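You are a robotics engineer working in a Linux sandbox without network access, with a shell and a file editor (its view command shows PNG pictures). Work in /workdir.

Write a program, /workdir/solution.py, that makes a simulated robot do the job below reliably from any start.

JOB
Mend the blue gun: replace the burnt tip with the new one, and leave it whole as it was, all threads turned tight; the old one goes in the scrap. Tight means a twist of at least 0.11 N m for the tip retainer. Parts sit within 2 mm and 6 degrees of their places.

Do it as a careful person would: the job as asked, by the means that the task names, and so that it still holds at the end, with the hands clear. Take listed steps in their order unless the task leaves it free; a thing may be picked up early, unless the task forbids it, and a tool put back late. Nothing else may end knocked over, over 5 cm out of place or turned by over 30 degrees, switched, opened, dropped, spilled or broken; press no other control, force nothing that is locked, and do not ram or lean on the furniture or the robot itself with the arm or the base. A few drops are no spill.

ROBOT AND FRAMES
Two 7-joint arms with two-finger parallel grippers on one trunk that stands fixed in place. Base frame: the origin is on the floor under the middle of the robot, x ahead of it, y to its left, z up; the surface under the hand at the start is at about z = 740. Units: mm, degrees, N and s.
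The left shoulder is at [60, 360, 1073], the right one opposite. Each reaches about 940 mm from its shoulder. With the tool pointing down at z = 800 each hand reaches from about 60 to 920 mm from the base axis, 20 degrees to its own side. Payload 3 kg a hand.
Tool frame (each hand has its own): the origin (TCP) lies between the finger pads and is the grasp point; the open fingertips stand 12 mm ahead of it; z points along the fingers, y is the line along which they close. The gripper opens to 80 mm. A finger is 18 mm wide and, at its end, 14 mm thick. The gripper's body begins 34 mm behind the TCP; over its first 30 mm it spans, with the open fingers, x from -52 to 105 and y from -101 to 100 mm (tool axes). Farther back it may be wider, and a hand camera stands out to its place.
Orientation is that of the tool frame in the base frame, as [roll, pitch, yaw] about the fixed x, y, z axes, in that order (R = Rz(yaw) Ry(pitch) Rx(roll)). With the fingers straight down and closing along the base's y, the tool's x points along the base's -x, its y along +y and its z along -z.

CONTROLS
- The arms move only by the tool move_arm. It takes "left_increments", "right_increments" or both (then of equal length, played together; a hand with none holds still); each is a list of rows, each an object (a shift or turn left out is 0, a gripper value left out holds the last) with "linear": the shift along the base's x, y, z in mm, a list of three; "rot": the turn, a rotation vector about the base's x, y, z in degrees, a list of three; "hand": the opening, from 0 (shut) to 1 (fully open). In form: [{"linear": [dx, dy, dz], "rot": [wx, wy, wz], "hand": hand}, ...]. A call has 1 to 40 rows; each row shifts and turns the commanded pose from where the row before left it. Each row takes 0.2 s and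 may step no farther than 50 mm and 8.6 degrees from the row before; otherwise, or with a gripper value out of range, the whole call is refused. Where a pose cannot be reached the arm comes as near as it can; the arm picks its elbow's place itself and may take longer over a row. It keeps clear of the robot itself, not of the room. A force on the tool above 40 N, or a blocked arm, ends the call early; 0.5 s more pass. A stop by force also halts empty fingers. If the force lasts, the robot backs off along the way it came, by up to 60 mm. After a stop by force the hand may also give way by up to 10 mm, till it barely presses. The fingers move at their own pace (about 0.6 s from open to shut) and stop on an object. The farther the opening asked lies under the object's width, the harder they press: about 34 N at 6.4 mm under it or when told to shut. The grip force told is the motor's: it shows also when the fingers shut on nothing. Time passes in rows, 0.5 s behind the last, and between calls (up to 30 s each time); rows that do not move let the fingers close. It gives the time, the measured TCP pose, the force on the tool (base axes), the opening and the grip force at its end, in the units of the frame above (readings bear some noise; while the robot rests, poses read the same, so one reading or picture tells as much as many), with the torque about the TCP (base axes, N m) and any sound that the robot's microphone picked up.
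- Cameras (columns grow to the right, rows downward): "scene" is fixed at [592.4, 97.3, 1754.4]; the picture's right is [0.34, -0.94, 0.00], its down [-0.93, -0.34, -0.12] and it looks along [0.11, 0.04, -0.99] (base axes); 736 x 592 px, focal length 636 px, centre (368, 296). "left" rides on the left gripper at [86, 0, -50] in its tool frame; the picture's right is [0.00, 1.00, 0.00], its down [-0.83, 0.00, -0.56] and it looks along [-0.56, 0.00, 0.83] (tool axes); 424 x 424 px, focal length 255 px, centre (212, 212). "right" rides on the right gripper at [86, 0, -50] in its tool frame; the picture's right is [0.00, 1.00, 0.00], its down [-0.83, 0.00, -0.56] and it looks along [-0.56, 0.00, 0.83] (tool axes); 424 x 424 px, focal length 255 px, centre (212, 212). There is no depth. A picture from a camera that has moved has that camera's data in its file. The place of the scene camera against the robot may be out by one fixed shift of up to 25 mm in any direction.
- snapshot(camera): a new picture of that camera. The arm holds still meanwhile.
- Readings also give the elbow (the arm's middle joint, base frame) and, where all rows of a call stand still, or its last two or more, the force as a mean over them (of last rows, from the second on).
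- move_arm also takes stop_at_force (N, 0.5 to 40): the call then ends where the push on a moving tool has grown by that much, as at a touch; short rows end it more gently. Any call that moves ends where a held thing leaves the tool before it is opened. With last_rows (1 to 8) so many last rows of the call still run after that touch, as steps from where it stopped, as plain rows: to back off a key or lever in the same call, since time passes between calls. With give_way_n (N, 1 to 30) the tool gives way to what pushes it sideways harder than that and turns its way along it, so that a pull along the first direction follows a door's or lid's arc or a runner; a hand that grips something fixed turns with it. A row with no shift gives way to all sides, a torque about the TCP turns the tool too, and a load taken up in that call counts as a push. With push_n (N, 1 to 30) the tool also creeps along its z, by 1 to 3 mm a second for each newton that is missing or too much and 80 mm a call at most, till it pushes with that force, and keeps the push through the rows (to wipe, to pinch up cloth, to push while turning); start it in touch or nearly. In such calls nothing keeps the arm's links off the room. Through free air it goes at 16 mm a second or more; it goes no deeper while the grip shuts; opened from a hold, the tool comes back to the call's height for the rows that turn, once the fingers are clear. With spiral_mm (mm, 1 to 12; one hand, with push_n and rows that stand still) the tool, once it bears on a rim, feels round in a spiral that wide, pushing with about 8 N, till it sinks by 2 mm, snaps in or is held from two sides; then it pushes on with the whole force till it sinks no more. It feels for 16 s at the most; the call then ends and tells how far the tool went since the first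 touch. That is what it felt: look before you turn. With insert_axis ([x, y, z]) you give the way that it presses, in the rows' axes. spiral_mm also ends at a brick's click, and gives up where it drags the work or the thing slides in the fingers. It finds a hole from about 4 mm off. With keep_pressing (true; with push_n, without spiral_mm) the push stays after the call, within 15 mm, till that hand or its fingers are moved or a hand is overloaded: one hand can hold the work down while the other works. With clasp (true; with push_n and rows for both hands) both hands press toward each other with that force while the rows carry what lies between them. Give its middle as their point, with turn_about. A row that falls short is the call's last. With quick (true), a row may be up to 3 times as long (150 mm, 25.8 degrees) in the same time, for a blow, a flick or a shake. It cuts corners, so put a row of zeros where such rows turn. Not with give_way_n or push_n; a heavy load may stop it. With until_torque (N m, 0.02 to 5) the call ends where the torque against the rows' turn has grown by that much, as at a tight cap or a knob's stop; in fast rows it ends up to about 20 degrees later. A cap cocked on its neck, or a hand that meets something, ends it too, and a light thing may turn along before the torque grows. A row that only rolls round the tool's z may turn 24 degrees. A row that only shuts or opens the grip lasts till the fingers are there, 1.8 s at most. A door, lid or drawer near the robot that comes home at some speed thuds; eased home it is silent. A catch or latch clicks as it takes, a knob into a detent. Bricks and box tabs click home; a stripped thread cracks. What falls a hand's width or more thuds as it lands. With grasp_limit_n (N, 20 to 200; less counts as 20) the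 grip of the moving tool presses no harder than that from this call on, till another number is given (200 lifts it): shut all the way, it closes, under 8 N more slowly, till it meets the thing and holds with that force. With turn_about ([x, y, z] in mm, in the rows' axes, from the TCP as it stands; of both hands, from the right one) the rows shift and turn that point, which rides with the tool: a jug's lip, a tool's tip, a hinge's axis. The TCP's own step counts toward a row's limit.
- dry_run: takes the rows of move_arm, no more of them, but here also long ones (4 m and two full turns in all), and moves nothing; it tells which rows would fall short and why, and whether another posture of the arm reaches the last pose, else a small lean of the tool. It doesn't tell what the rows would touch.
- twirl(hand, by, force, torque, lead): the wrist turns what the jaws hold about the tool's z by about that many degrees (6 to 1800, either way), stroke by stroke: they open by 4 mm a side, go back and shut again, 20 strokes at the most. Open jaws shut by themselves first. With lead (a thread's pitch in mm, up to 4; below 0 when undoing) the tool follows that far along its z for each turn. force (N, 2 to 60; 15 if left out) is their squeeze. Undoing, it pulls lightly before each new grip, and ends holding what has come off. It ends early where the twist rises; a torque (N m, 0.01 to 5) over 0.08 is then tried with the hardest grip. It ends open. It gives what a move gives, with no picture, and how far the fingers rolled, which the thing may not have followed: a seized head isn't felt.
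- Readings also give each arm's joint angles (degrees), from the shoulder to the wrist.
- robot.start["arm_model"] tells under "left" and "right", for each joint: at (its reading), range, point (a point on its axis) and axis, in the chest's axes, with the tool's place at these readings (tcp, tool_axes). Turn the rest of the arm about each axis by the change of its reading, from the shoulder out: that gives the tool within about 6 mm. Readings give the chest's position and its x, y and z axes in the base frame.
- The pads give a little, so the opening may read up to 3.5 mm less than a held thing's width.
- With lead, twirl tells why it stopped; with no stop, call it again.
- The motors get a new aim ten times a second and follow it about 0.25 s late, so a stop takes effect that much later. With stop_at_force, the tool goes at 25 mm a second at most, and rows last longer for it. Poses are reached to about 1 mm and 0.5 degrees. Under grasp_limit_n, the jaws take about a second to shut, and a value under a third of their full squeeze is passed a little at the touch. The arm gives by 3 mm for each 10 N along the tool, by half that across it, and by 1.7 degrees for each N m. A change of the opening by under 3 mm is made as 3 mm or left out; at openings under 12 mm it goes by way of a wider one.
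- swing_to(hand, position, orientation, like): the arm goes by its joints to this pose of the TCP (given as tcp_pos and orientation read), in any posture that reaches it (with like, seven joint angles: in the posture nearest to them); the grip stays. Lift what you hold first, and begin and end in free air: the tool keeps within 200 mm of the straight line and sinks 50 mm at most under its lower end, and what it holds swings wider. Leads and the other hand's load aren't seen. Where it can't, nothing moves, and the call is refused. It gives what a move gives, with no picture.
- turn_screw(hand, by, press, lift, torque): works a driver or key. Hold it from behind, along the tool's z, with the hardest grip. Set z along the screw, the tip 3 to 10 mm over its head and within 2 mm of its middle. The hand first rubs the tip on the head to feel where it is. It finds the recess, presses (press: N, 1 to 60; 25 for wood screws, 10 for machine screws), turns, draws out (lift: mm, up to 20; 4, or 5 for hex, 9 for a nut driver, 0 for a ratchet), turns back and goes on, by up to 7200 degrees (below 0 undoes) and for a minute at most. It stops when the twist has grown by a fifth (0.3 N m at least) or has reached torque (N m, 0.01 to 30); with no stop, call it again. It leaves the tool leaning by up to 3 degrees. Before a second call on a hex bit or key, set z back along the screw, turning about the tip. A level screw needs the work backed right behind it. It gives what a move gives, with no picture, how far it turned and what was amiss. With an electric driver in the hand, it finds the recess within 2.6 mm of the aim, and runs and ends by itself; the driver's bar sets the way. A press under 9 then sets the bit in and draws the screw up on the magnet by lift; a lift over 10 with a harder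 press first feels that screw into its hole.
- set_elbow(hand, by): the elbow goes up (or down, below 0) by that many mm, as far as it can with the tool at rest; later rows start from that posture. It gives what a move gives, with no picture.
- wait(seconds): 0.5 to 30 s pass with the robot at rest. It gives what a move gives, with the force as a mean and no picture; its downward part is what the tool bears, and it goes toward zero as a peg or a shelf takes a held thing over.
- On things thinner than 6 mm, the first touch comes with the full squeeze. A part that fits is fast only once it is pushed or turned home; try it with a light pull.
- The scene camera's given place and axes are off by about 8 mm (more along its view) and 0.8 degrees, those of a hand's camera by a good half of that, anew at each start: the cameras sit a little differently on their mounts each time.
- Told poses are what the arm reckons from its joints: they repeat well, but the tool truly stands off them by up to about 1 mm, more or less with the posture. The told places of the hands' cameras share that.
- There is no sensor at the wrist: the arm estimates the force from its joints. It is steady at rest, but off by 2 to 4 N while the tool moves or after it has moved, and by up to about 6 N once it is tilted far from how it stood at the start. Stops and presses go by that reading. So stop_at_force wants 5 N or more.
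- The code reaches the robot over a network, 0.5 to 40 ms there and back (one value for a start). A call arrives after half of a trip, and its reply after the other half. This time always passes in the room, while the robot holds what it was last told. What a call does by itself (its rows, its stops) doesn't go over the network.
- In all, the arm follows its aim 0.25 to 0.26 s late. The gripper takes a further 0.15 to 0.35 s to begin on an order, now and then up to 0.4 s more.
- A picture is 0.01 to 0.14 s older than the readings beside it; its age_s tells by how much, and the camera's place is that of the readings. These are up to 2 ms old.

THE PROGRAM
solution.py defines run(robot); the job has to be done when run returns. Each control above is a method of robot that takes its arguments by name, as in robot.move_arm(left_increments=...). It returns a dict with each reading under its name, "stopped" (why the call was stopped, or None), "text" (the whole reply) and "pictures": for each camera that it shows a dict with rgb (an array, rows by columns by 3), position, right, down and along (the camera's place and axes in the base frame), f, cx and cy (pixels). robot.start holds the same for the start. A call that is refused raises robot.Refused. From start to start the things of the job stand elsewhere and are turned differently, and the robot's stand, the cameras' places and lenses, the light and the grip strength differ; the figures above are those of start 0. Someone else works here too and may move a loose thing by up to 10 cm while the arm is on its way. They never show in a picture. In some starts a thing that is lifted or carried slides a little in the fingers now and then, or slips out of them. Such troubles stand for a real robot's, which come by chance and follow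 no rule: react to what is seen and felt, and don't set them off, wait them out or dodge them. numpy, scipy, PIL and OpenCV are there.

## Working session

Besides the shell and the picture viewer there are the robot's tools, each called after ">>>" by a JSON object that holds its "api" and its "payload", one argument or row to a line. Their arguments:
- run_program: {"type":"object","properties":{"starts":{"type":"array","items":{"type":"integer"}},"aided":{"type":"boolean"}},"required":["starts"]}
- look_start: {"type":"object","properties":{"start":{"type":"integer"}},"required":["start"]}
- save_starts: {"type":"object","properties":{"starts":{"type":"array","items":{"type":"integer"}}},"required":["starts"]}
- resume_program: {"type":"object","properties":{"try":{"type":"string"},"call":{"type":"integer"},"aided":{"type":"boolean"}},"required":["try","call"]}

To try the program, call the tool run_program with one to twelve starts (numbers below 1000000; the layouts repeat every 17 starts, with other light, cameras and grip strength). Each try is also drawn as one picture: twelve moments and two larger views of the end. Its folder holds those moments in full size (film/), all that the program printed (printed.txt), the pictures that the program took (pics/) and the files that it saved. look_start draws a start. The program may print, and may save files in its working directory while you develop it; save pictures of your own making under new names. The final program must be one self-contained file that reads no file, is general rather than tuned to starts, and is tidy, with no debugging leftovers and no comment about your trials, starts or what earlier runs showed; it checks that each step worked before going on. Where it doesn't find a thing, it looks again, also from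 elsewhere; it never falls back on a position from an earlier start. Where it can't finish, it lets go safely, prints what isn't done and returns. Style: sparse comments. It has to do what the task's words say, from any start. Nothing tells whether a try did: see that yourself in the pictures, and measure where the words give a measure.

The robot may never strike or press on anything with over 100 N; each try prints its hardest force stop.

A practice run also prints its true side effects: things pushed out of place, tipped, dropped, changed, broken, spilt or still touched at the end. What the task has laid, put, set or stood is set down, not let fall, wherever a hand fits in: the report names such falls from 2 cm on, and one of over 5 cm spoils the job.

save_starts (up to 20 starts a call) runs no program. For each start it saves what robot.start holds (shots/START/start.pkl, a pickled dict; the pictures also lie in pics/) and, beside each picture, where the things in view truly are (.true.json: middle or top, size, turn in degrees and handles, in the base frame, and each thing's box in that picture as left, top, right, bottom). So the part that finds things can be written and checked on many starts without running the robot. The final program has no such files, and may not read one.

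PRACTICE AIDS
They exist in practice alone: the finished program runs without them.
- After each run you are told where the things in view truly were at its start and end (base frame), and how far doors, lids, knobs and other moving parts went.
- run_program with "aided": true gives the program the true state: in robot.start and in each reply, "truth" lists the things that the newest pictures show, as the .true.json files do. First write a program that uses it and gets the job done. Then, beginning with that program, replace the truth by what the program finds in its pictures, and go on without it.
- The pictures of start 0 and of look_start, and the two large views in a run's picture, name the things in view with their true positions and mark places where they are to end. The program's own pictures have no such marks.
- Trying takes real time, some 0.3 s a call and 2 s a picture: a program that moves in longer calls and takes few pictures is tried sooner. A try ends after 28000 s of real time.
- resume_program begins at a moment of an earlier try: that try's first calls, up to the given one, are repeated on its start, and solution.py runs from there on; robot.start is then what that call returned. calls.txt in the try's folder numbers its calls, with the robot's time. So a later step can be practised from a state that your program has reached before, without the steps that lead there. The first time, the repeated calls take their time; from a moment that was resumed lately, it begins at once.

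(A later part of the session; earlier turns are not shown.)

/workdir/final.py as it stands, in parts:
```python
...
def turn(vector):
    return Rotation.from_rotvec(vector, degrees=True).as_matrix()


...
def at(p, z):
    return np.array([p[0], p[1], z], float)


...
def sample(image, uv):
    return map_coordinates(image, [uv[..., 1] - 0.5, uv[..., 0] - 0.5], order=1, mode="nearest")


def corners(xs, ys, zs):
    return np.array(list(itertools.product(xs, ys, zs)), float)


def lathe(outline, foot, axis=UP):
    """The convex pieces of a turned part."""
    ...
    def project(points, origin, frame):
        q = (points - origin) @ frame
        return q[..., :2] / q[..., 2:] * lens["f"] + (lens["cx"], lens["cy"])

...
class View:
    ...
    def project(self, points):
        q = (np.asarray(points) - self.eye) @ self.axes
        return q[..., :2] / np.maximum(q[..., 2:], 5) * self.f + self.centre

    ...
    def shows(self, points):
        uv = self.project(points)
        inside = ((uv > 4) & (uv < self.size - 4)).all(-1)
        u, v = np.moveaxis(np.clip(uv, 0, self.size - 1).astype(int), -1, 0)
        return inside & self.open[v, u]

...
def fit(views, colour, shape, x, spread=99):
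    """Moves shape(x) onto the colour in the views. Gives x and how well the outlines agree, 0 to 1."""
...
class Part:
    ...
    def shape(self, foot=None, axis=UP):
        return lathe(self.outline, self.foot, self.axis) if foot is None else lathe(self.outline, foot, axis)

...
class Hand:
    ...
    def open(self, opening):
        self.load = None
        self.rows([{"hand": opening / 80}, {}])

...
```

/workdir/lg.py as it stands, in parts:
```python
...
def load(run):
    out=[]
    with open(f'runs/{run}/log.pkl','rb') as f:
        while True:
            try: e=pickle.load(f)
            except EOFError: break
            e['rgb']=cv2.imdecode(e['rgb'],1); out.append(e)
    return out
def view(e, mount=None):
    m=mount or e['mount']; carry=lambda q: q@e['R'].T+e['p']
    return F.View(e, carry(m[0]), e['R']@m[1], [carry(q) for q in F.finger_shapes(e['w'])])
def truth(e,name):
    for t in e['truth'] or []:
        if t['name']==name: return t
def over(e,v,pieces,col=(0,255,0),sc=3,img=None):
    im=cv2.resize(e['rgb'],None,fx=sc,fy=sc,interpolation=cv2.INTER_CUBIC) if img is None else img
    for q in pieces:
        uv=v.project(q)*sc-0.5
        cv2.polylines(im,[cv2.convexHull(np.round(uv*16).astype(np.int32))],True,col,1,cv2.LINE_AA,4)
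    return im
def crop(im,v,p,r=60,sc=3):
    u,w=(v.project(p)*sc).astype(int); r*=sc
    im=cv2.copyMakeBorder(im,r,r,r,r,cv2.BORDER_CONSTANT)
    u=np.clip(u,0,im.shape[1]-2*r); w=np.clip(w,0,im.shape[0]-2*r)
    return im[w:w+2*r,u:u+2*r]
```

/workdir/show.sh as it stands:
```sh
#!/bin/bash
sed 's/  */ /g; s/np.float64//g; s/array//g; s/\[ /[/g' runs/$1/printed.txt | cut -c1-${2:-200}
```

```bash
cd /workdir && ./show.sh 015_start2 170 | grep -v -E 'locate n|lookouts n|seen_on_gun n|measure_gun n' | sed -n 1,130p; echo ======; ./show.sh 015_start5 170 | grep -E 'Trying|>>|slip|thud|rolled'
```

```text
 PIC 0 survey
 PIC 1 survey
#1 2s R survey n5 p[651.8 -268. 1040.3] y-0 l[-0. 0.2] f[-0. 0. 1.] w80.1 J10
#2 3s R survey n1 p[651.5 -267.9 1040.5] y0 l[-0. -0.] f[-0. 1. 1.] w80.1 J10
 PIC 2 survey | new tip (643, -163, 761) tilt 0 yaw -146 | tip retainer (780, -60, 856) tilt 0 yaw -90 | gas nozzle (780, -60, 856) tilt 0 yaw -90 | burnt tip (780, -60, 
#4 5s L survey n5 p[650.9 71.9 1039.6] y0 l[0.1 0. ] f[-0. 3. 1.] w80.1 J28
#5 5s L survey n1 p[650.9 72.1 1039.4] y0 l[0. 0.] f[-0. 2. 0.] w80.1 J28
 PIC 3 survey
 >> find new tip at [646. -163.2 761.5] err [3. -0.2 0.5] true tilt 0
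 >> survey [781.6 -58.4 818. ] 91 tray [885.2 -156.7 72.9] tip [646. -163.2 740. ] right
#7 9s L measure_gun/retire n12 p[439.4 490.4 1082.7] y-0 l[-0.2 -0.1] f[2. 0. -1.] w80.1 J-13
 PIC 4 measure_gun
 PIC 5 measure_gun
 >> measure_gun [780.32, -60.31, 818.0] -0.14
#14 18s R take_off/grip_on_gun n1 p[780. -60.3 911.3] y-0 l[-0.1 0. ] f[0. 0. 0.] w52.1 J24
#15 21s R grip_on_gun/lower_round n10 stop_a=9 p[779.5 -60.5 863.5] y-0 l[-0.1 0. ] f[0. -0. 0.] w52.1 J24
#16 22s R take_off/grip_on_gun n3 p[779.5 -60.4 863.7] y-0 l[-0.1 0. ] f[0. 0. 1.] w31.9 J24
#17 25s R set_aside/take_off n11 p[779.9 -60.5 889.8] y-0 l[-0.1 0. ] f[1. -0. -3.] w31.9 J24 heard: pop
#18 29s R set_aside/take_off n14 stop_a=15 p[780.3 -60.8 943.2] y-0 l[-0.1 0. ] f[1. -1. -2.] w31.9 J24
#19 29s R set_aside/park n1 p[780. -60.8 954.6] y0 l[-0.1 0.1] f[-0. -0. -2.] w31.9 J24
#20 30s R set_aside/park n3 p[667.9 -12.2 958. ] y-0 l[-0.1 -0.1] f[-0. -0. -2.] w31.9 J32
 PIC 6 park/check_hold | gas nozzle (668, -12, 950) tilt 0 yaw -90
 >> check_hold base [-0.4 0. 45.8] pitch 0 nozzle at [668.3 -12.2 950.2] err [0.3 -0.2 0.2] true tilt 0
#22 32s R set_aside/park n6 p[667.7 -11.7 804.5] y-0 l[-0. -0.1] f[-0. 1. -0.] w31.9 J33
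#23 36s R set_aside/park n21 stop_a=6 p[668.5 -11.5 785.6] y-0 l[-0.1 0. ] f[0. -0. 0.] w31.9 J33 STOP
#24 38s R set_aside/park n2 p[668.5 -11.5 785.6] y-0 l[-0.1 0. ] f[0. 0. 0.] w52.1 J33
#25 39s R set_aside/park n3 p[667.6 -11.7 835.5] y-0 l[-0.1 0. ] f[-1. 1. -1.] w52.1 J33
#26 40s R take_off/grip_on_gun n3 p[667.9 -12.1 918.9] y-0 l[-0.1 0. ] f[0. 1. -1.] w52.1 J32
#27 41s R take_off/grip_on_gun n3 p[779.6 -60. 920.7] y0 l[-0. 0.2] f[-0. 1. 0.] w40.9 J24
#28 42s R take_off/grip_on_gun n1 p[780. -60.3 913.2] y-0 l[-0.1 0. ] f[0. -1. -0.] w40.9 J24
#29 42s R take_off/grip_on_gun n1 p[780.1 -60.4 911.9] y-0 l[-0.1 0. ] f[1. 0. -1.] w40.9 J24
#30 45s R grip_on_gun/lower_round n11 stop_a=9 p[780.3 -60.3 861.2] y-0 l[-0.1 0. ] f[1. 0. 0.] w40.9 J24
#31 47s R take_off/grip_on_gun n3 p[780.3 -60.3 861.3] y-0 l[-0.1 0. ] f[0. 0. 0.] w21.0 J24
#32 112s R take_off/unscrew n0 by=-1400 force=34 lead=-1.0 torque=0.8 p[780.4 -60.2 863. ] y230 l[0.2 -0.4] f[-0. 0. -1.] w32.8 J-196 fingers rolled: -950.0 strokes: 6
#33 130s R take_off/unscrew n0 by=-1400 force=34 lead=-1.0 torque=0.8 p[779.6 -60.3 868.2] y220 l[0.2 -0.4] f[-1. 0. -0.] w21.0 J-186 fingers rolled: -170.0 strokes: 2 st
#34 132s R set_aside/take_off n11 p[779.8 -60.7 895.3] y220 l[0.2 -0.4] f[-1. 1. -2.] w21.0 J-186
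#35 134s R set_aside/take_off n5 stop_a=15 p[780. -60.4 912.3] y220 l[0.2 -0.4] f[0. 0. -0.] w21.0 J-186
#36 135s R set_aside/park n1 p[779.8 -60.6 923.3] y220 l[0.3 -0.3] f[-0. 0. -1.] w21.0 J-187
#37 141s R set_aside/park n30 p[707.7 -252.3 927. ] y0 l[0.1 0.3] f[1. 1. 0.] w21.0 J8
 PIC 7 park/check_hold | tip retainer (707, -252, 923) tilt 0 yaw 90 | gas nozzle (669, -12, 778) tilt 0 yaw -90
 >> check_hold base [-0. -0. 14.4] pitch 0 retainer at [707.7 -252.3 921.9] err [0.7 -0.3 -1.1] true tilt 0
#39 143s R set_aside/park n6 p[708.4 -252. 773.2] y-0 l[0.1 -0.1] f[0. 0. -1.] w20.7 J8
#40 147s R set_aside/park n21 stop_a=6 p[708.4 -252. 753.7] y-0 l[-0. 0.] f[-1. 0. -0.] w20.7 J8 STOP
#41 148s R set_aside/park n2 p[708.4 -252. 753.7] y-0 l[-0. 0.] f[-1. 0. -0.] w40.6 J8
#42 150s R set_aside/park n3 p[707.5 -252.4 802.9] y-0 l[0. 0.1] f[-1. 0. -1.] w40.6 J8
#43 152s R take_off/grip_on_gun n4 p[707.5 -252.1 919.8] y-0 l[0. 0.1] f[-0. -0. -0.] w40.6 J9
#44 153s R take_off/grip_on_gun n5 p[780.5 -60.9 920.6] y-0 l[-0.2 0.1] f[-0. -1. 0.] w28.6 J23
#45 154s R take_off/grip_on_gun n1 p[780.1 -60. 912.8] y-0 l[-0. 0.] f[-0. 0. 1.] w28.6 J23
#46 154s R take_off/grip_on_gun n1 p[780.2 -60.2 911.9] y-0 l[-0. 0.] f[-0. 0. 0.] w28.6 J23
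#47 156s R grip_on_gun/lower_round n7 stop_a=9 p[780.2 -60.3 880.9] y-0 l[-0. 0.] f[0. 0. 0.] w28.6 J23
#48 158s R take_off/grip_on_gun n3 p[780.2 -60.3 880.9] y-0 l[-0. 0.] f[0. 0. 0.] w9.0 J23
#49 160s R discard/take_off n11 p[780.3 -60.5 907.4] y-0 l[-0. 0.] f[0. 1. -0.] w9.0 J23
#50 161s R discard/scrap n2 p[780.2 -60.5 941.8] y-0 l[0. 0.1] f[1. -0. -1.] w9.0 J23
#51 164s R discard/scrap n4 p[882.3 -156. 943.4] y-1 l[4.8 -19.2] f[-0. -1. -1.] w9.0 J15
#52 165s R discard/scrap n1 p[882.6 -157.2 940.9] y-1 l[4.8 -19.2] f[0. -0. -0.] w9.0 J15
 PIC 8 scrap/check_hold | tip retainer (708, -252, 749) tilt 0 yaw 82 | burnt tip (886, -156, 930) tilt 20 yaw -90
 >> check_hold base [-0.1 -0. 32.9] pitch 0 burnt tip at [886.4 -156.3 930.1] err [0.4 -0.3 0.1] true tilt 20
#54 166s R discard/scrap n1 p[878.9 -158. 941.5] y-1 l[4.8 -19.2] f[1. -1. -0.] w9.0 J15
#55 168s R discard/scrap n5 p[879. -158. 796.8] y-1 l[4.9 -19.3] f[1. -1. 0.] w9.0 J15
#56 170s R discard/scrap n11 stop_a=6 p[878.4 -158. 776.4] y-1 l[4.8 -19.2] f[-0. -0. 0.] w9.0 J15
#57 171s R discard/scrap n2 p[878.4 -158. 776.5] y-1 l[4.8 -19.2] f[-0. -1. 0.] w21.0 J15
#58 173s R scrap/seen_in_tray n5 p[878.8 -157.9 924.6] y-1 l[4.8 -19.1] f[-1. -2. -1.] w21.0 J15
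#59 174s R scrap/seen_in_tray n3 p[822.8 -172. 949.1] y-0 l[0.1 0.1] f[-0. -0. -0.] w79.8 J14
#60 175s R scrap/seen_in_tray n1 p[822.5 -171.8 950.1] y-0 l[0.1 -0. ] f[-1. -1. 0.] w79.8 J14
 PIC 9 scrap/seen_in_tray | burnt tip (868, -172, 750) tilt 94 yaw 100
 >> seen_in_tray True
 PIC 10 pick_up/locate
 PIC 11 pick_up/locate
 >> locate axis [0. 0. 1.] new tip at [643.7 -162.9 764. ] err [0.7 0.1 3. ] true tilt 0
#68 184s R seat_tip/pick_up n1 p[643.5 -162.8 930.4] y0 l[0.2 -0.2] f[0. 1. -0.] w24.6 J20
#69 186s R seat_tip/pick_up n5 p[644.1 -162.5 810.5] y0 l[0.1 0. ] f[-1. -0. 1.] w24.6 J20
 PIC 12 seat_tip/pick_up
#71 188s R pick_up/lower_round n9 stop_a=9 p[643.8 -162.7 767.7] y0 l[0.1 0. ] f[-0. 0. 0.] w24.6 J20
#72 190s R seat_tip/pick_up n3 p[643.8 -162.7 767.8] y0 l[0.1 0. ] f[0. 0. 0.] w9.8 J20
#73 192s R seat_tip/set_on n6 p[643.9 -162.6 937.7] y-0 l[0.1 0.1] f[-0. 0. -1.] w9.8 J20
#74 193s R seat_tip/set_on n4 p[780.4 -89.8 936.9] y0 l[0.1 0.1] f[1. 2. -0.] w9.8 J22
#75 194s R seat_tip/set_on n1 p[780.3 -90.6 909.5] y0 l[0.1 0. ] f[-1. 1. -1.] w9.8 J22
 PIC 13 set_on/check_hold | new tip (779, -91, 903) tilt 0 yaw -147
 >> check_hold base [0.1 -0. 27.9] pitch 0 new tip at [780.2 -90.6 903.1] err [1.2 0.4 0.1] true tilt 0
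#77 196s R seat_tip/set_on n1 p[780.7 -61.3 897.8] y0 l[0.1 0. ] f[-0. 1. -0.] w9.8 J24
#78 197s R seat_tip/set_on n1 p[780.8 -60.1 889.4] y0 l[0.1 0. ] f[-0. 0. 0.] w9.8 J24
#79 200s R seat_tip/set_on n13 stop_a=6 p[780.6 -60.1 875.9] y0 l[0.1 0. ] f[-0. -1. -1.] w9.8 J24 STOP
#80 202s R seat_tip/set_on n2 p[780.6 -60.1 875.9] y0 l[0.1 0. ] f[-0. -1. -0.] w28.8 J24
 PIC 14 seat_tip/seen_on_gun | new tip (780, -60, 869) tilt 0 yaw -147
 PIC 15 pick_up/locate
 PIC 16 pick_up/locate
 >> locate axis [0. 0. 1.] retainer at [708.2 -251.6 752.2] err [0.2 0.4 3.2] true tilt 0
#90 214s R screw_on/pick_up n8 p[708.8 -250.7 929.2] y60 l[-0.3 -0.1] f[-0. -0. -0.] w37.2 J-46
#91 215s R screw_on/pick_up n6 p[709.1 -251.6 785.2] y60 l[-0.3 -0.1] f[-0. 0. -0.] w37.2 J-44
#92 216s R screw_on/pick_up n1 p[708.9 -251.7 786. ] y60 l[-0.3 -0.1] f[-0. 0. -1.] w37.2 J-44
 PIC 17 screw_on/pick_up
#94 218s R pick_up/lower_round n7 stop_a=9 p[708.6 -251.4 754.8] y60 l[-0.3 -0.1] f[-0. 1. -1.] w37.2 J-43
#95 220s R screw_on/pick_up n3 p[708.6 -251.4 754.8] y60 l[-0.3 -0.1] f[0. 1. -1.] w20.7 J-43
#96 221s R screw_on/set_on n6 p[708.2 -251.4 923.4] y60 l[-0.3 -0.1] f[-0. 0. -1.] w0.0 J-46 heard: thud stopped in row 6 (right hand): the held thing left the tool; the 
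 PIC 18 screw_on/set_on | tip retainer (690, -225, 749) tilt 180 yaw 17
Trying again: the retainer slipped out of the fingers.
 PIC 19 find/lookouts
 >> find retainer at [693.1 -225.3 749.2] err [3.1 -0.3 0.2] true tilt 180
 PIC 20 pick_up/locate
 PIC 21 pick_up/locate
 >> locate axis [0. 0. 1.] retainer at [690.4 -225.1 752.4] err [0.4 -0.1 3.4] true tilt 180
#107 233s R screw_on/pick_up n2 p[690.4 -224.9 930.2] y15 l[-0.3 0.2] f[-1. 1. -0.] w37.2 J-1
#108 235s R screw_on/pick_up n6 p[689.9 -224. 786.6] y15 l[-0.3 0.2] f[-0. 2. 0.] w37.2 J0
#109 236s R screw_on/pick_up n1 p[690.8 -225.4 786.5] y15 l[-0.3 0.2] f[-1. 2. 1.] w37.2 J-0
 PIC 22 screw_on/pick_up
#111 238s R pick_up/lower_round n7 stop_a=9 p[690.6 -225. 754.2] y15 l[-0.3 0.2] f[-0. -1. 2.] w37.2 J0
#112 239s R screw_on/pick_up n3 p[690.7 -225. 754.3] y15 l[-0.3 0.2] f[-0. -1. 1.] w21.0 J0
#113 241s R screw_on/set_on n6 p[690.2 -225. 923.5] y15 l[-0.3 0.3] f[-0. 0. -1.] w21.0 J-1
#114 243s R screw_on/set_on n4 p[780.4 -91.3 930.4] y-0 l[-0.4 0.3] f[0. -0. -0.] w21.0 J22
 PIC 23 set_on/check_hold | tip retainer (780, -91, 926) tilt 180 yaw 2
 >> check_hold base [0.1 -0. 14.4] pitch 0 retainer at [780.3 -91.3 925.3] err [0.3 -0.3 -0.7] true tilt 180
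#116 245s R screw_on/set_on n1 p[780.8 -59.8 919.5] y-0 l[-0.3 0.2] f[-1. 0. -2.] w21.0 J24
#117 246s R screw_on/set_on n1 p[781.2 -60.7 910.3] y-0 l[-0.3 0.3] f[0. 1. -1.] w21.0 J24
#118 246s R screw_on/set_on n1 p[781. -60.7 910.3] y-0 l[-0.3 0.2] f[0. 0. 0.] w21.0 J24
#119 249s R screw_on/set_on n12 stop_a=8 p[780.5 -60.4 874.3] y-0 l[-0.3 0.2] f[-1. -0. -0.] w21.0 J24
#120 251s R screw_on/set_on n11 stop_a=6 p[780.8 -60.3 874.3] y-0 l[-0.3 0.2] f[-1. -0. 0.] w21.0 J24 STOP
#121 252s R screw_on/set_on n2 p[780.7 -60.3 874.3] y-0 l[-0.3 0.2] f[-1. 0. 0.] w40.9 J24
 PIC 24 screw_on/seen_on_gun | tip retainer (780, -60, 869) tilt 180 yaw 2
 PIC 25 screw_on/seen_on_gun
 >> seen_on_gun retainer False -107.0
Trying again: the retainer is not on the gun.
 PIC 26 trace/seen_on_gun
 PIC 27 trace/seen_on_gun
 >> seen_on_gun retainer False -107.0
 PIC 28 find/lookouts
 PIC 29 find/lookouts
 PIC 30 find/lookouts
 PIC 31 find/lookouts
 PIC 32 find/lookouts
#149 292s R lookouts/retire n24 p[438.4 -489.7 1080.2] y-0 l[-0.1 0.1] f[0. 0. -1.] w79.8 J-20
======
 >> find new tip at [683.1 -113.3 761.5] err [0.1 -0.3 0.5] true tilt 0
 >> survey [731.6 -209.6 818. ] 90 tray [842.1 -226.9 118.6] tip [683.1 -113.3 740. ] right
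 >> measure_gun [730.25, -209.12, 818.0] -0.77
 >> check_hold base [0.1 0. 46.4] pitch 0 nozzle at [618.5 -248.3 950. ] err [0.5 0.7 1. ] true tilt 0
#31 114s R take_off/unscrew n0 by=-1400 force=34 lead=-1.0 torque=0.8 p[730.1 -209.2 865.4] y230 l[0.5 -0.4] f[0. -1. -0.] w33.0 J-198 fingers rolled: -950.0 strokes: 6
#32 132s R take_off/unscrew n0 by=-1400 force=34 lead=-1.0 torque=0.8 p[729. -210.3 871.4] y230 l[0.6 -0.4] f[-0. 2. -2.] w21.1 J-198 fingers rolled: -180.0 strokes: 2 st
 >> check_hold base [0.2 0. 14.7] pitch 0 retainer at [604.3 -95.4 921.6] err [0.3 0.6 0.6] true tilt 0
 >> check_hold base [-0.2 0. 33.2] pitch 0 burnt tip at [846.5 -226.4 930.8] err [0.5 0.6 0.8] true tilt 5
 >> seen_in_tray True
 >> locate axis [0. 0. 1.] new tip at [682.5 -113.1 763. ] err [-0.5 -0.1 2. ] true tilt 0
 >> check_hold base [-0.1 0. 28. ] pitch 0 new tip at [730.6 -238.8 902.8] err [-0.4 0.2 -0.2] true tilt 0
 >> seen_on_gun new tip True -0.4
 >> locate axis [0. 0. 1.] retainer at [606.7 -96.9 750.9] err [-0.3 0.1 1.9] true tilt 0
 >> check_hold base [0.2 -0. 14.6] pitch 0 retainer at [730.5 -239.1 925.4] err [0.5 -0.1 -0.6] true tilt 0
 >> seen_on_gun retainer True 1.6
#110 304s R screw_on n0 by=1400 force=25 lead=1.0 torque=0.2 p[730.1 -209.7 860.9] y-111 l[0.5 0.4] f[-0. -0. 0.] w33.3 J114 fingers rolled: 1010.0 strokes: 7
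#111 340s R screw_on n0 by=1400 force=25 lead=1.0 torque=0.2 p[731. -206.9 860.5] y67 l[-0. -0.] f[0. -0. 1.] w33.9 J-47 fingers rolled: 181.0 strokes: 4 stopped: the twi
#112 354s R screw_on n0 by=90 force=25 lead=1.0 torque=0.2 p[732.5 -207.4 860.6] y42 l[0.1 -0.1] f[0. 1. 1.] w33.6 J-24 fingers rolled: 23.0 strokes: 2 stopped: the twist
#113 366s R screw_on n0 by=90 force=25 lead=1.0 torque=0.2 p[732.4 -207.6 860.5] y41 l[0.1 -0.1] f[2. -0. 2.] w32.6 J-24 fingers rolled: 1.0 strokes: 2 stopped: the twist
 >> seen_on_gun retainer True -0.7
 >> locate axis [0. 0. 1.] nozzle at [618.6 -249.5 777.4] err [0.6 0.5 -0.6] true tilt 0
 >> check_hold base [-0.1 -0. 45.8] pitch 0 nozzle at [730.1 -240.2 954.8] err [1.1 0.8 -0.2] true tilt 0
 >> seen_on_gun nozzle True 6.0
 >> seen_on_gun nozzle True 0.5
```

```bash
cd /workdir && cat mont.py && cat > u1.py <<'E'
from lg import *
L=load('015_start2'); ims=[]
for i,p in ((15,(708,-252,749)),(16,(708,-252,749)),(20,(690,-225,749)),(21,(690,-225,749)),(22,(690,-225,749)),(23,(780,-91,926)),(24,(780,-60,869)),(25,(780,-60,869))):
    e=L[i]; v=view(e); im=cv2.resize(e['rgb'],None,fx=4,fy=4,interpolation=cv2.INTER_CUBIC)
    ims.append(crop(im,v,np.array(p),40,4))
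L=load('015_start8')
for i in (14,15,16,17):
    e=L[i]; v=view(e); im=cv2.resize(e['rgb'],None,fx=2,fy=2,interpolation=cv2.INTER_CUBIC)
    ims.append(crop(im,v,np.array((772,143,749)),80,2))
cv2.imwrite('m.png',np.vstack([np.hstack(ims[k:k+4]) for k in (0,4,8)])[...,::-1])
E
python3 u1.py
```

```text
import sys,pickle,cv2,numpy as np
def mont(ims,name,cols=3,sc=1.5):
    ims=[cv2.resize(i,None,fx=sc,fy=sc,interpolation=cv2.INTER_CUBIC) for i in ims]
    while len(ims)%cols: ims.append(ims[0]*0)
    cv2.imwrite(name,np.vstack([np.hstack(ims[i:i+cols]) for i in range(0,len(ims),cols)])[...,::-1])
if __name__=='__main__':
    L=pickle.load(open(sys.argv[1]+'/log.pkl','rb'))
    idx=eval(sys.argv[2]) if len(sys.argv)>2 else range(len(L))
    sc=float(sys.argv[3]) if len(sys.argv)>3 else 1.0
    cols=int(sys.argv[4]) if len(sys.argv)>4 else 4
    ims=[]
    for i in idx:
        im=L[i]['rgb'].copy(); cv2.putText(im,f"{i} {L[i].get('name') or ''}",(3,14),0,0.45,(255,255,0),1); ims.append(im)
    mont(ims,'pics/m.png',cols,sc)
```

View /workdir/m.png

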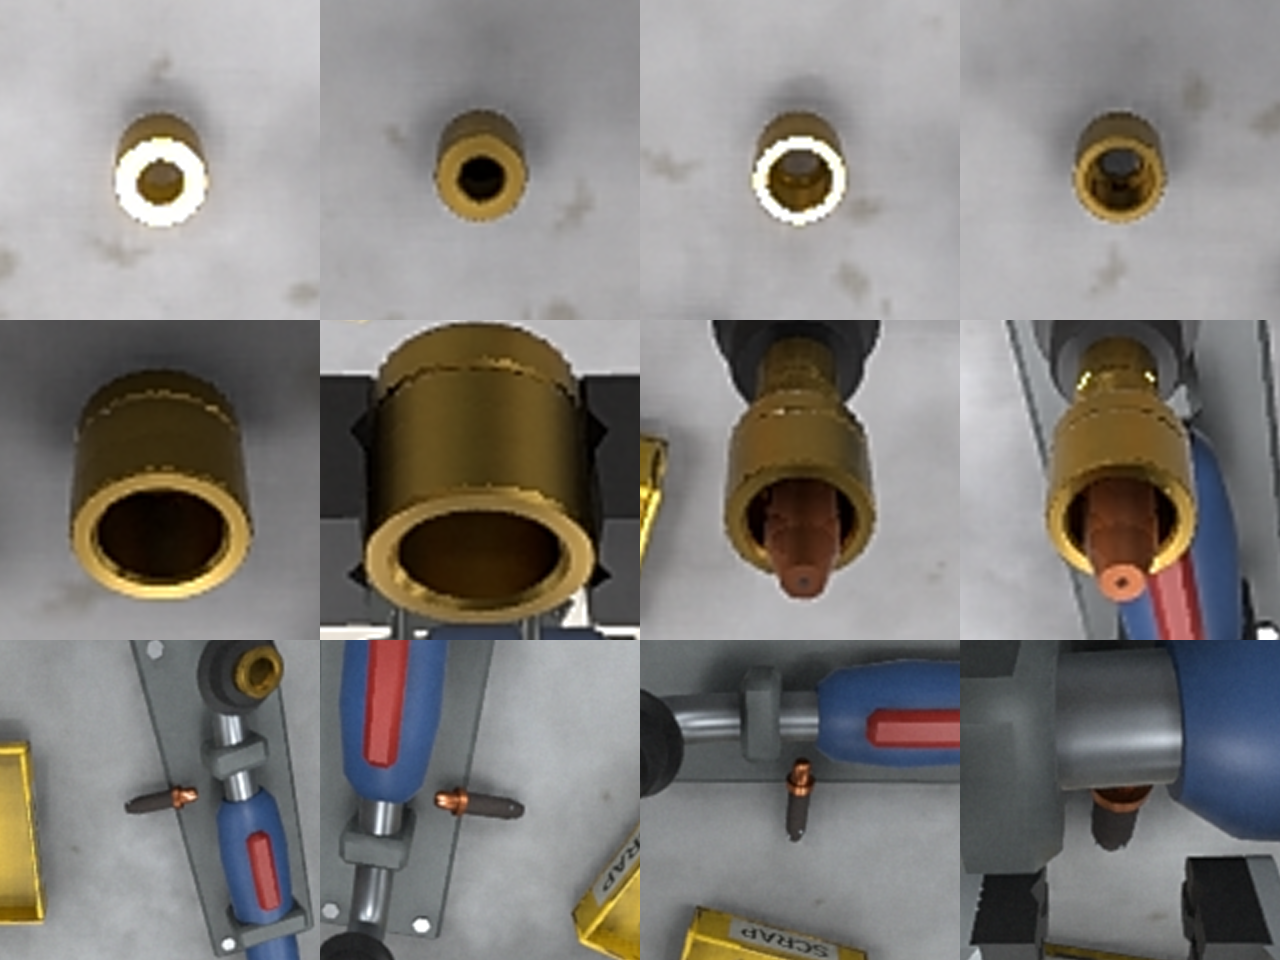

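```bash
cd /workdir && cat > u2.py <<'E'
from lg import *
def gunmodel(g,h=90):
    T=lambda P: P@F.turn(F.UP*h).T+F.at(g,740)
    X=np.array([1.,0,0])
    pcs=[F.corners((-26,225),(-33,33),(0,6)),F.corners((26,40),(-16,16),(0,44)),F.corners((160,174),(-25,25),(0,52))]
    pcs+=F.lathe([(10,9),(60,9),(60,11),(80,18),(150,18),(200,14),(215,10),(250,10)],np.array([0,0,29.]),X)
    pcs+=F.lathe([(12,17),(78,17),(78,13),(90,13),(90,8),(116,8)],np.zeros(3))
    return [T(p) for p in pcs]
ims=[]
for run,i in (('015_start8',13),('015_start8',14),('015_start8',15),('015_start8',16)):
    e=load(run)[i]; v=view(e)
    im=over(e,v,gunmodel(np.array([730,90.])),sc=3)
    ims.append(crop(im,v,np.array([730,170,760]),125,3))
cv2.imwrite('m.png',np.vstack([np.hstack(ims[k:k+2]) for k in (0,2)])[...,::-1])
E
python3 u2.py
```

```text
(no output)
```

View /workdir/m.png

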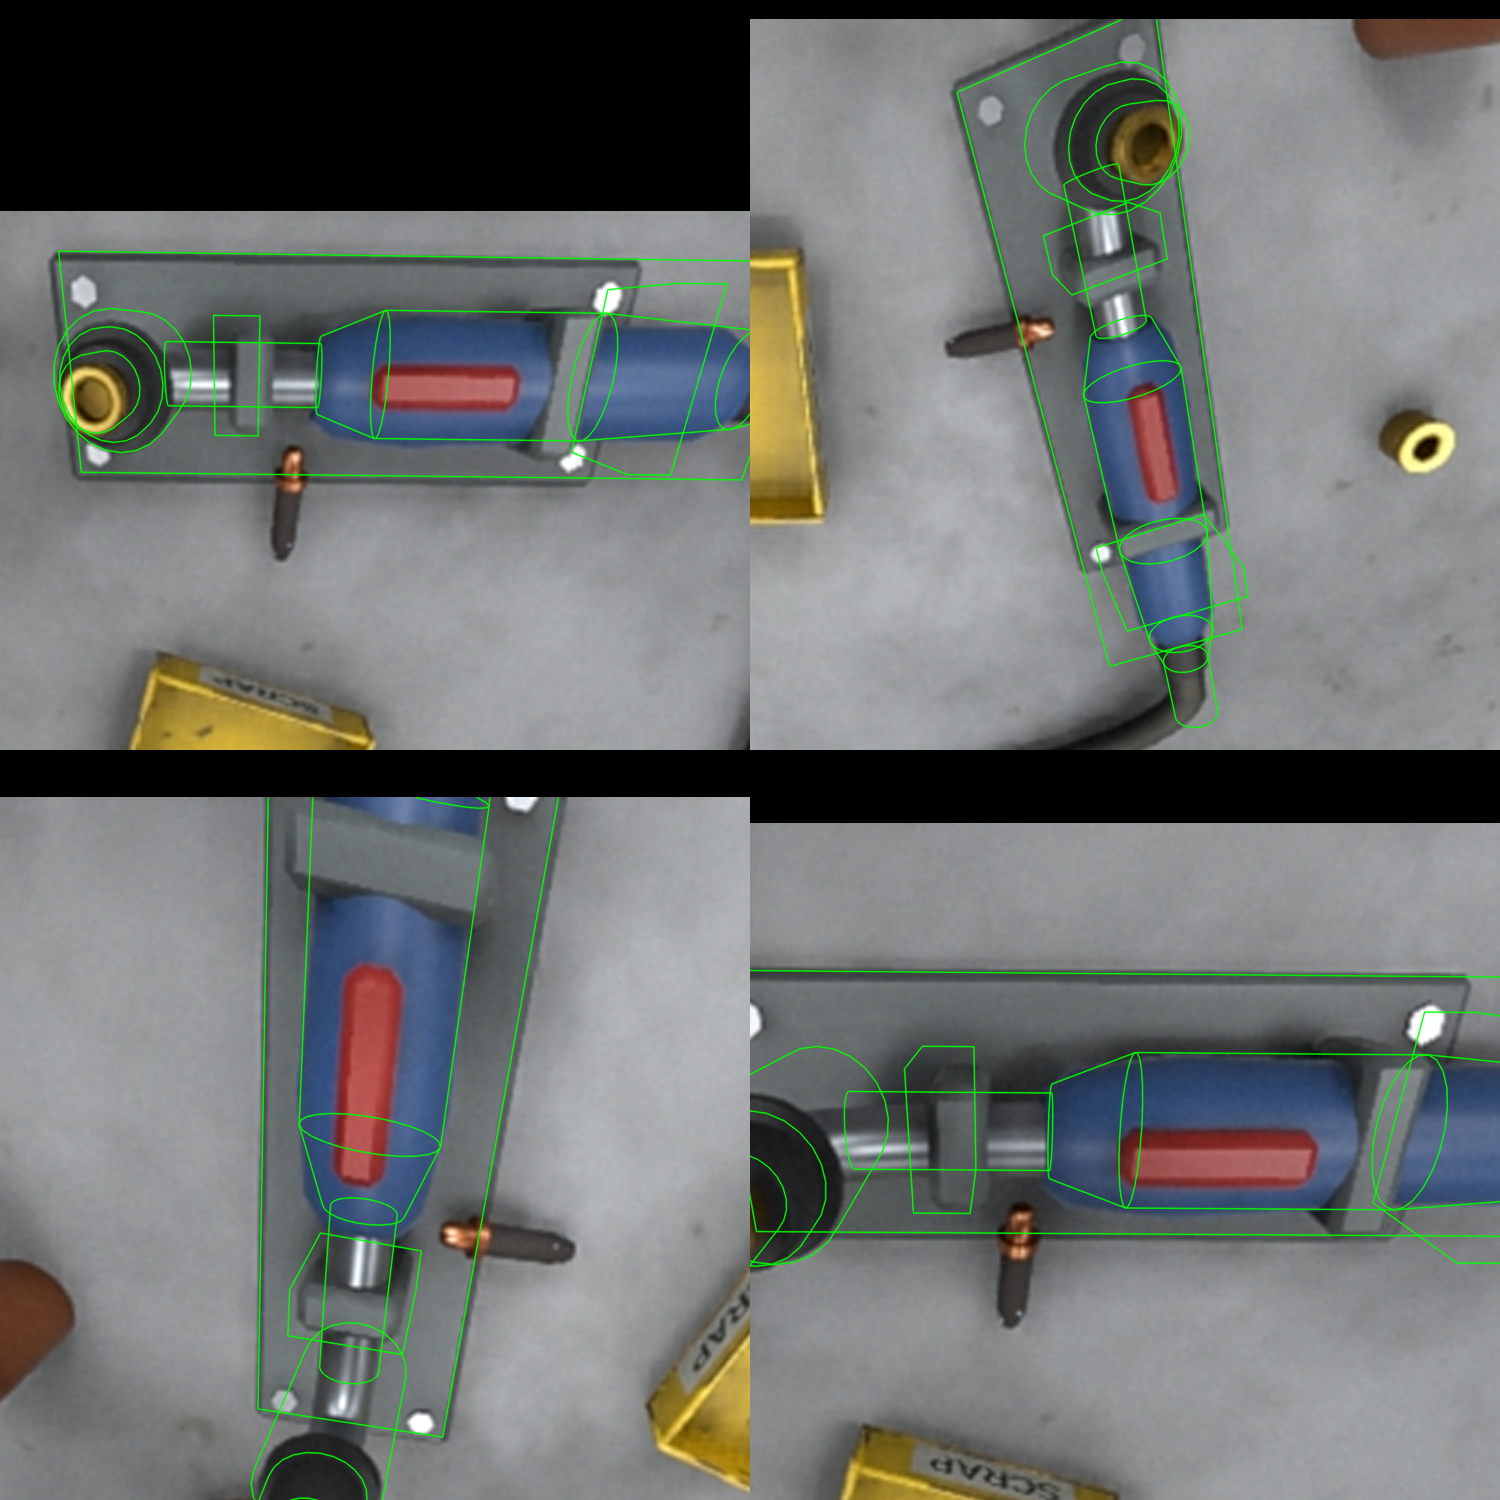

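```bash
cd /workdir && cat > u3.py <<'E'
from lg import *
L=load('015_start8'); V=[view(L[i]) for i in (13,14,15,16)]
def ray(k,xy):
    v=V[k]; u,w=(v.project(np.array([730,170,760]))*3).astype(int); r=375; n=424*3+2*r
    u=np.clip(u,0,n-2*r); w=np.clip(w,0,n-2*r)
    px=(np.array(xy)-[750*(k%2),750*(k//2)]+[u-r,w-r]+0.5)/3
    d=v.axes@np.r_[(px-v.centre)/v.f,1]; return v.eye,d/np.linalg.norm(d)
P={'trig front':[(378,388),(1146,388),(358,1183),(1125,1160)],'trig rear':[(518,390),(1163,503),(374,968),(1314,1160)],
'clamp1':[(250,382),(1113,272),(352,1312),(957,1145)],'clamp2':[(572,388),(1168,540),(390,860),(1382,1150)],
'bolt1':[(98,454),(990,110),(420,1422),None],'bolt2':[(571,459),(1100,553),(520,803),None],'corner':[(76,479),(953,88),(448,1437),None],
'corner2':[(588,485),(1080,572),None,(1392,1240)],'clamp2 corner':[(557,455),(1118,556),(480,880),(1360,1230)]}
for n,ps in P.items():
    A=np.zeros((3,3));b=np.zeros(3)
    for k,p in enumerate(ps):
        if p: o,d=ray(k,p); M=np.eye(3)-np.outer(d,d); A+=M;b+=M@o
    q=np.linalg.solve(A,b)-[730,90,740]; print(n,'u %.1f v %.1f z %.1f'%(q[1],-q[0],q[2]))
E
python3 u3.py; python3 - <<'E'
import json,glob
for f in ['/workdir/shots/0/pics/000_scene.true.json']:
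    for t in json.load(open(f)): print({k:v for k,v in t.items() if k!='box'})
E
```

```text
trig front u 75.4 v -0.8 z 56.3
trig rear u 118.6 v -1.1 z 55.7
clamp1 u 37.4 v -1.0 z 44.9
clamp2 u 136.9 v -0.8 z 49.5
bolt1 u -17.5 v -25.0 z 12.3
bolt2 u 152.7 v -24.9 z 19.6
corner u -27.7 v -35.0 z 4.2
corner2 u 167.4 v -35.3 z 4.5
clamp2 corner u 137.2 v -19.6 z 48.8Traceback (most recent call last):
  File "<stdin>", line 3, in <module>
AttributeError: 'str' object has no attribute 'items'
```

```bash
cd /workdir && cat > u4.py <<'E'
from lg import *
ims=[]
ST=[(0,6.5),(14,6.5),(14,7.6),(26,7.6)]
for run,i,g in (('015_start2',14,(780.3,-60.3)),('015_start2',24,(780.3,-60.3)),('015_start0',20,(730,89.4)),('015_start0',25,(730,89.4))):
    e=load(run)[i]; v=view(e)
    im=over(e,v,F.lathe(ST,np.array([*g,830.]))+F.lathe([(-25,16),(-12,16),(-12,13),(0,13)],np.array([*g,830.])),sc=4)
    ims.append(crop(im,v,np.array([*g,850]),55,4))
    ims.append(crop(cv2.cvtColor(cv2.resize((v.colour['brass']*255).astype(np.uint8),None,fx=4,fy=4),cv2.COLOR_GRAY2RGB),v,np.array([*g,850]),55,4))
cv2.imwrite('m.png',np.vstack([np.hstack(ims[k::2]) for k in (0,1)])[...,::-1])
import glob,os
a=np.linspace(0,2*np.pi,24,endpoint=False); ring=np.c_[np.cos(a),np.sin(a),0*a]
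P=F.Part("retainer", F.RETAINER, "brass", 20.8, 14.5, 847, "gun")
for run in ['015_start0','015_start2','015_start5','015_start8']:
    for i,e in enumerate(load(run)):
        t=truth(e,'tip retainer')
        if t and t['centre'][2]<755 and not e['load'] and e['p'][2]<940:
            v=view(e); c=np.array(t['centre'],float)
            if not v.shows(P.shape(F.at(c,740))[0]).all(): continue
            x,s=F.fit([v],'brass',lambda x:P.shape(F.at(x,740)),c[:2])
            top=F.at(x,758.5); red=e['rgb'][...,0].astype(np.float32)
            prof=np.array([F.sample(red,v.project(top+r*ring)) for r in (3,4,5,6,6.5,7,8,8.7,9.5)])
            print(run,i,e['name'],t['tilt'],round(s,2),np.median(prof,1).round(),np.median(prof[3]/prof[7]).round(2))
E
python3 u4.py
```

```text
015_start0 11 pick_up/locate 0 0.96 [ 37.  36.  83. 220. 251. 255. 255. 255. 255.] 0.86
015_start0 12 pick_up/locate 0 0.97 [ 47.  44.  61. 213. 253. 255. 255. 255. 255.] 0.84
015_start0 13 discard/pick_up 0 0.98 [ 13.  13.  52. 179. 243. 243. 239. 236. 241.] 0.78
015_start0 16 pick_up/locate 0 0.93 [ 24.  37.  63.  97. 113. 122. 125. 123. 126.] 0.84
015_start0 21 pick_up/locate 0 0.97 [ 89.  86. 128. 230. 249. 255. 253. 254. 252.] 0.91
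015_start0 22 pick_up/locate 0 0.94 [ 13.  23.  69. 133. 156. 162. 160. 157. 154.] 0.85
015_start0 23 screw_on/pick_up 0 0.98 [  9.  12.  47. 120. 146. 147. 150. 151. 151.] 0.8
015_start2 10 pick_up/locate 0 0.94 [ 10.  19.  43. 145. 196. 198. 196. 196. 197.] 0.73
015_start2 11 pick_up/locate 0 0.95 [ 11.  16.  61. 143. 178. 184. 181. 179. 175.] 0.82
015_start2 12 seat_tip/pick_up 0 0.98 [ 15.  22.  79. 146. 171. 174. 172. 169. 169.] 0.77
015_start2 15 pick_up/locate 0 0.97 [109. 104. 123. 235. 255. 255. 255. 255. 255.] 0.92
015_start2 16 pick_up/locate 0 0.94 [ 15.  16.  51. 132. 151. 157. 156. 153. 149.] 0.84
015_start2 17 screw_on/pick_up 0 0.98 [ 11.  15.  36.  92. 114. 111. 111. 111. 109.] 0.79
015_start2 20 pick_up/locate 180 0.97 [ 80.  82.  83.  77.  73.  82. 215. 255. 255.] 0.3
015_start2 21 pick_up/locate 180 0.95 [ 44.  51.  53.  55.  67.  84. 116. 158. 162.] 0.41
015_start2 22 screw_on/pick_up 180 0.98 [ 20.  22.  22.  21.  21.  33. 124. 185. 178.] 0.11
015_start5 10 pick_up/locate 0 0.94 [ 38.  44.  63. 107. 124. 130. 129. 127. 124.] 0.81
015_start5 11 pick_up/locate 0 0.97 [ 32.  31.  41. 144. 197. 200. 196. 196. 193.] 0.73
015_start5 12 seat_tip/pick_up 0 0.99 [ 18.  22.  35. 123. 165. 164. 163. 163. 163.] 0.72
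015_start5 15 pick_up/locate 0 0.96 [ 69.  68.  88. 216. 244. 246. 243. 245. 247.] 0.88
015_start5 16 pick_up/locate 0 0.93 [  9.  10.  39. 115. 143. 150. 147. 146. 142.] 0.78
015_start5 17 screw_on/pick_up 0 0.98 [  5.   5.  23.  83. 102.  99. 102. 103. 104.] 0.78
```

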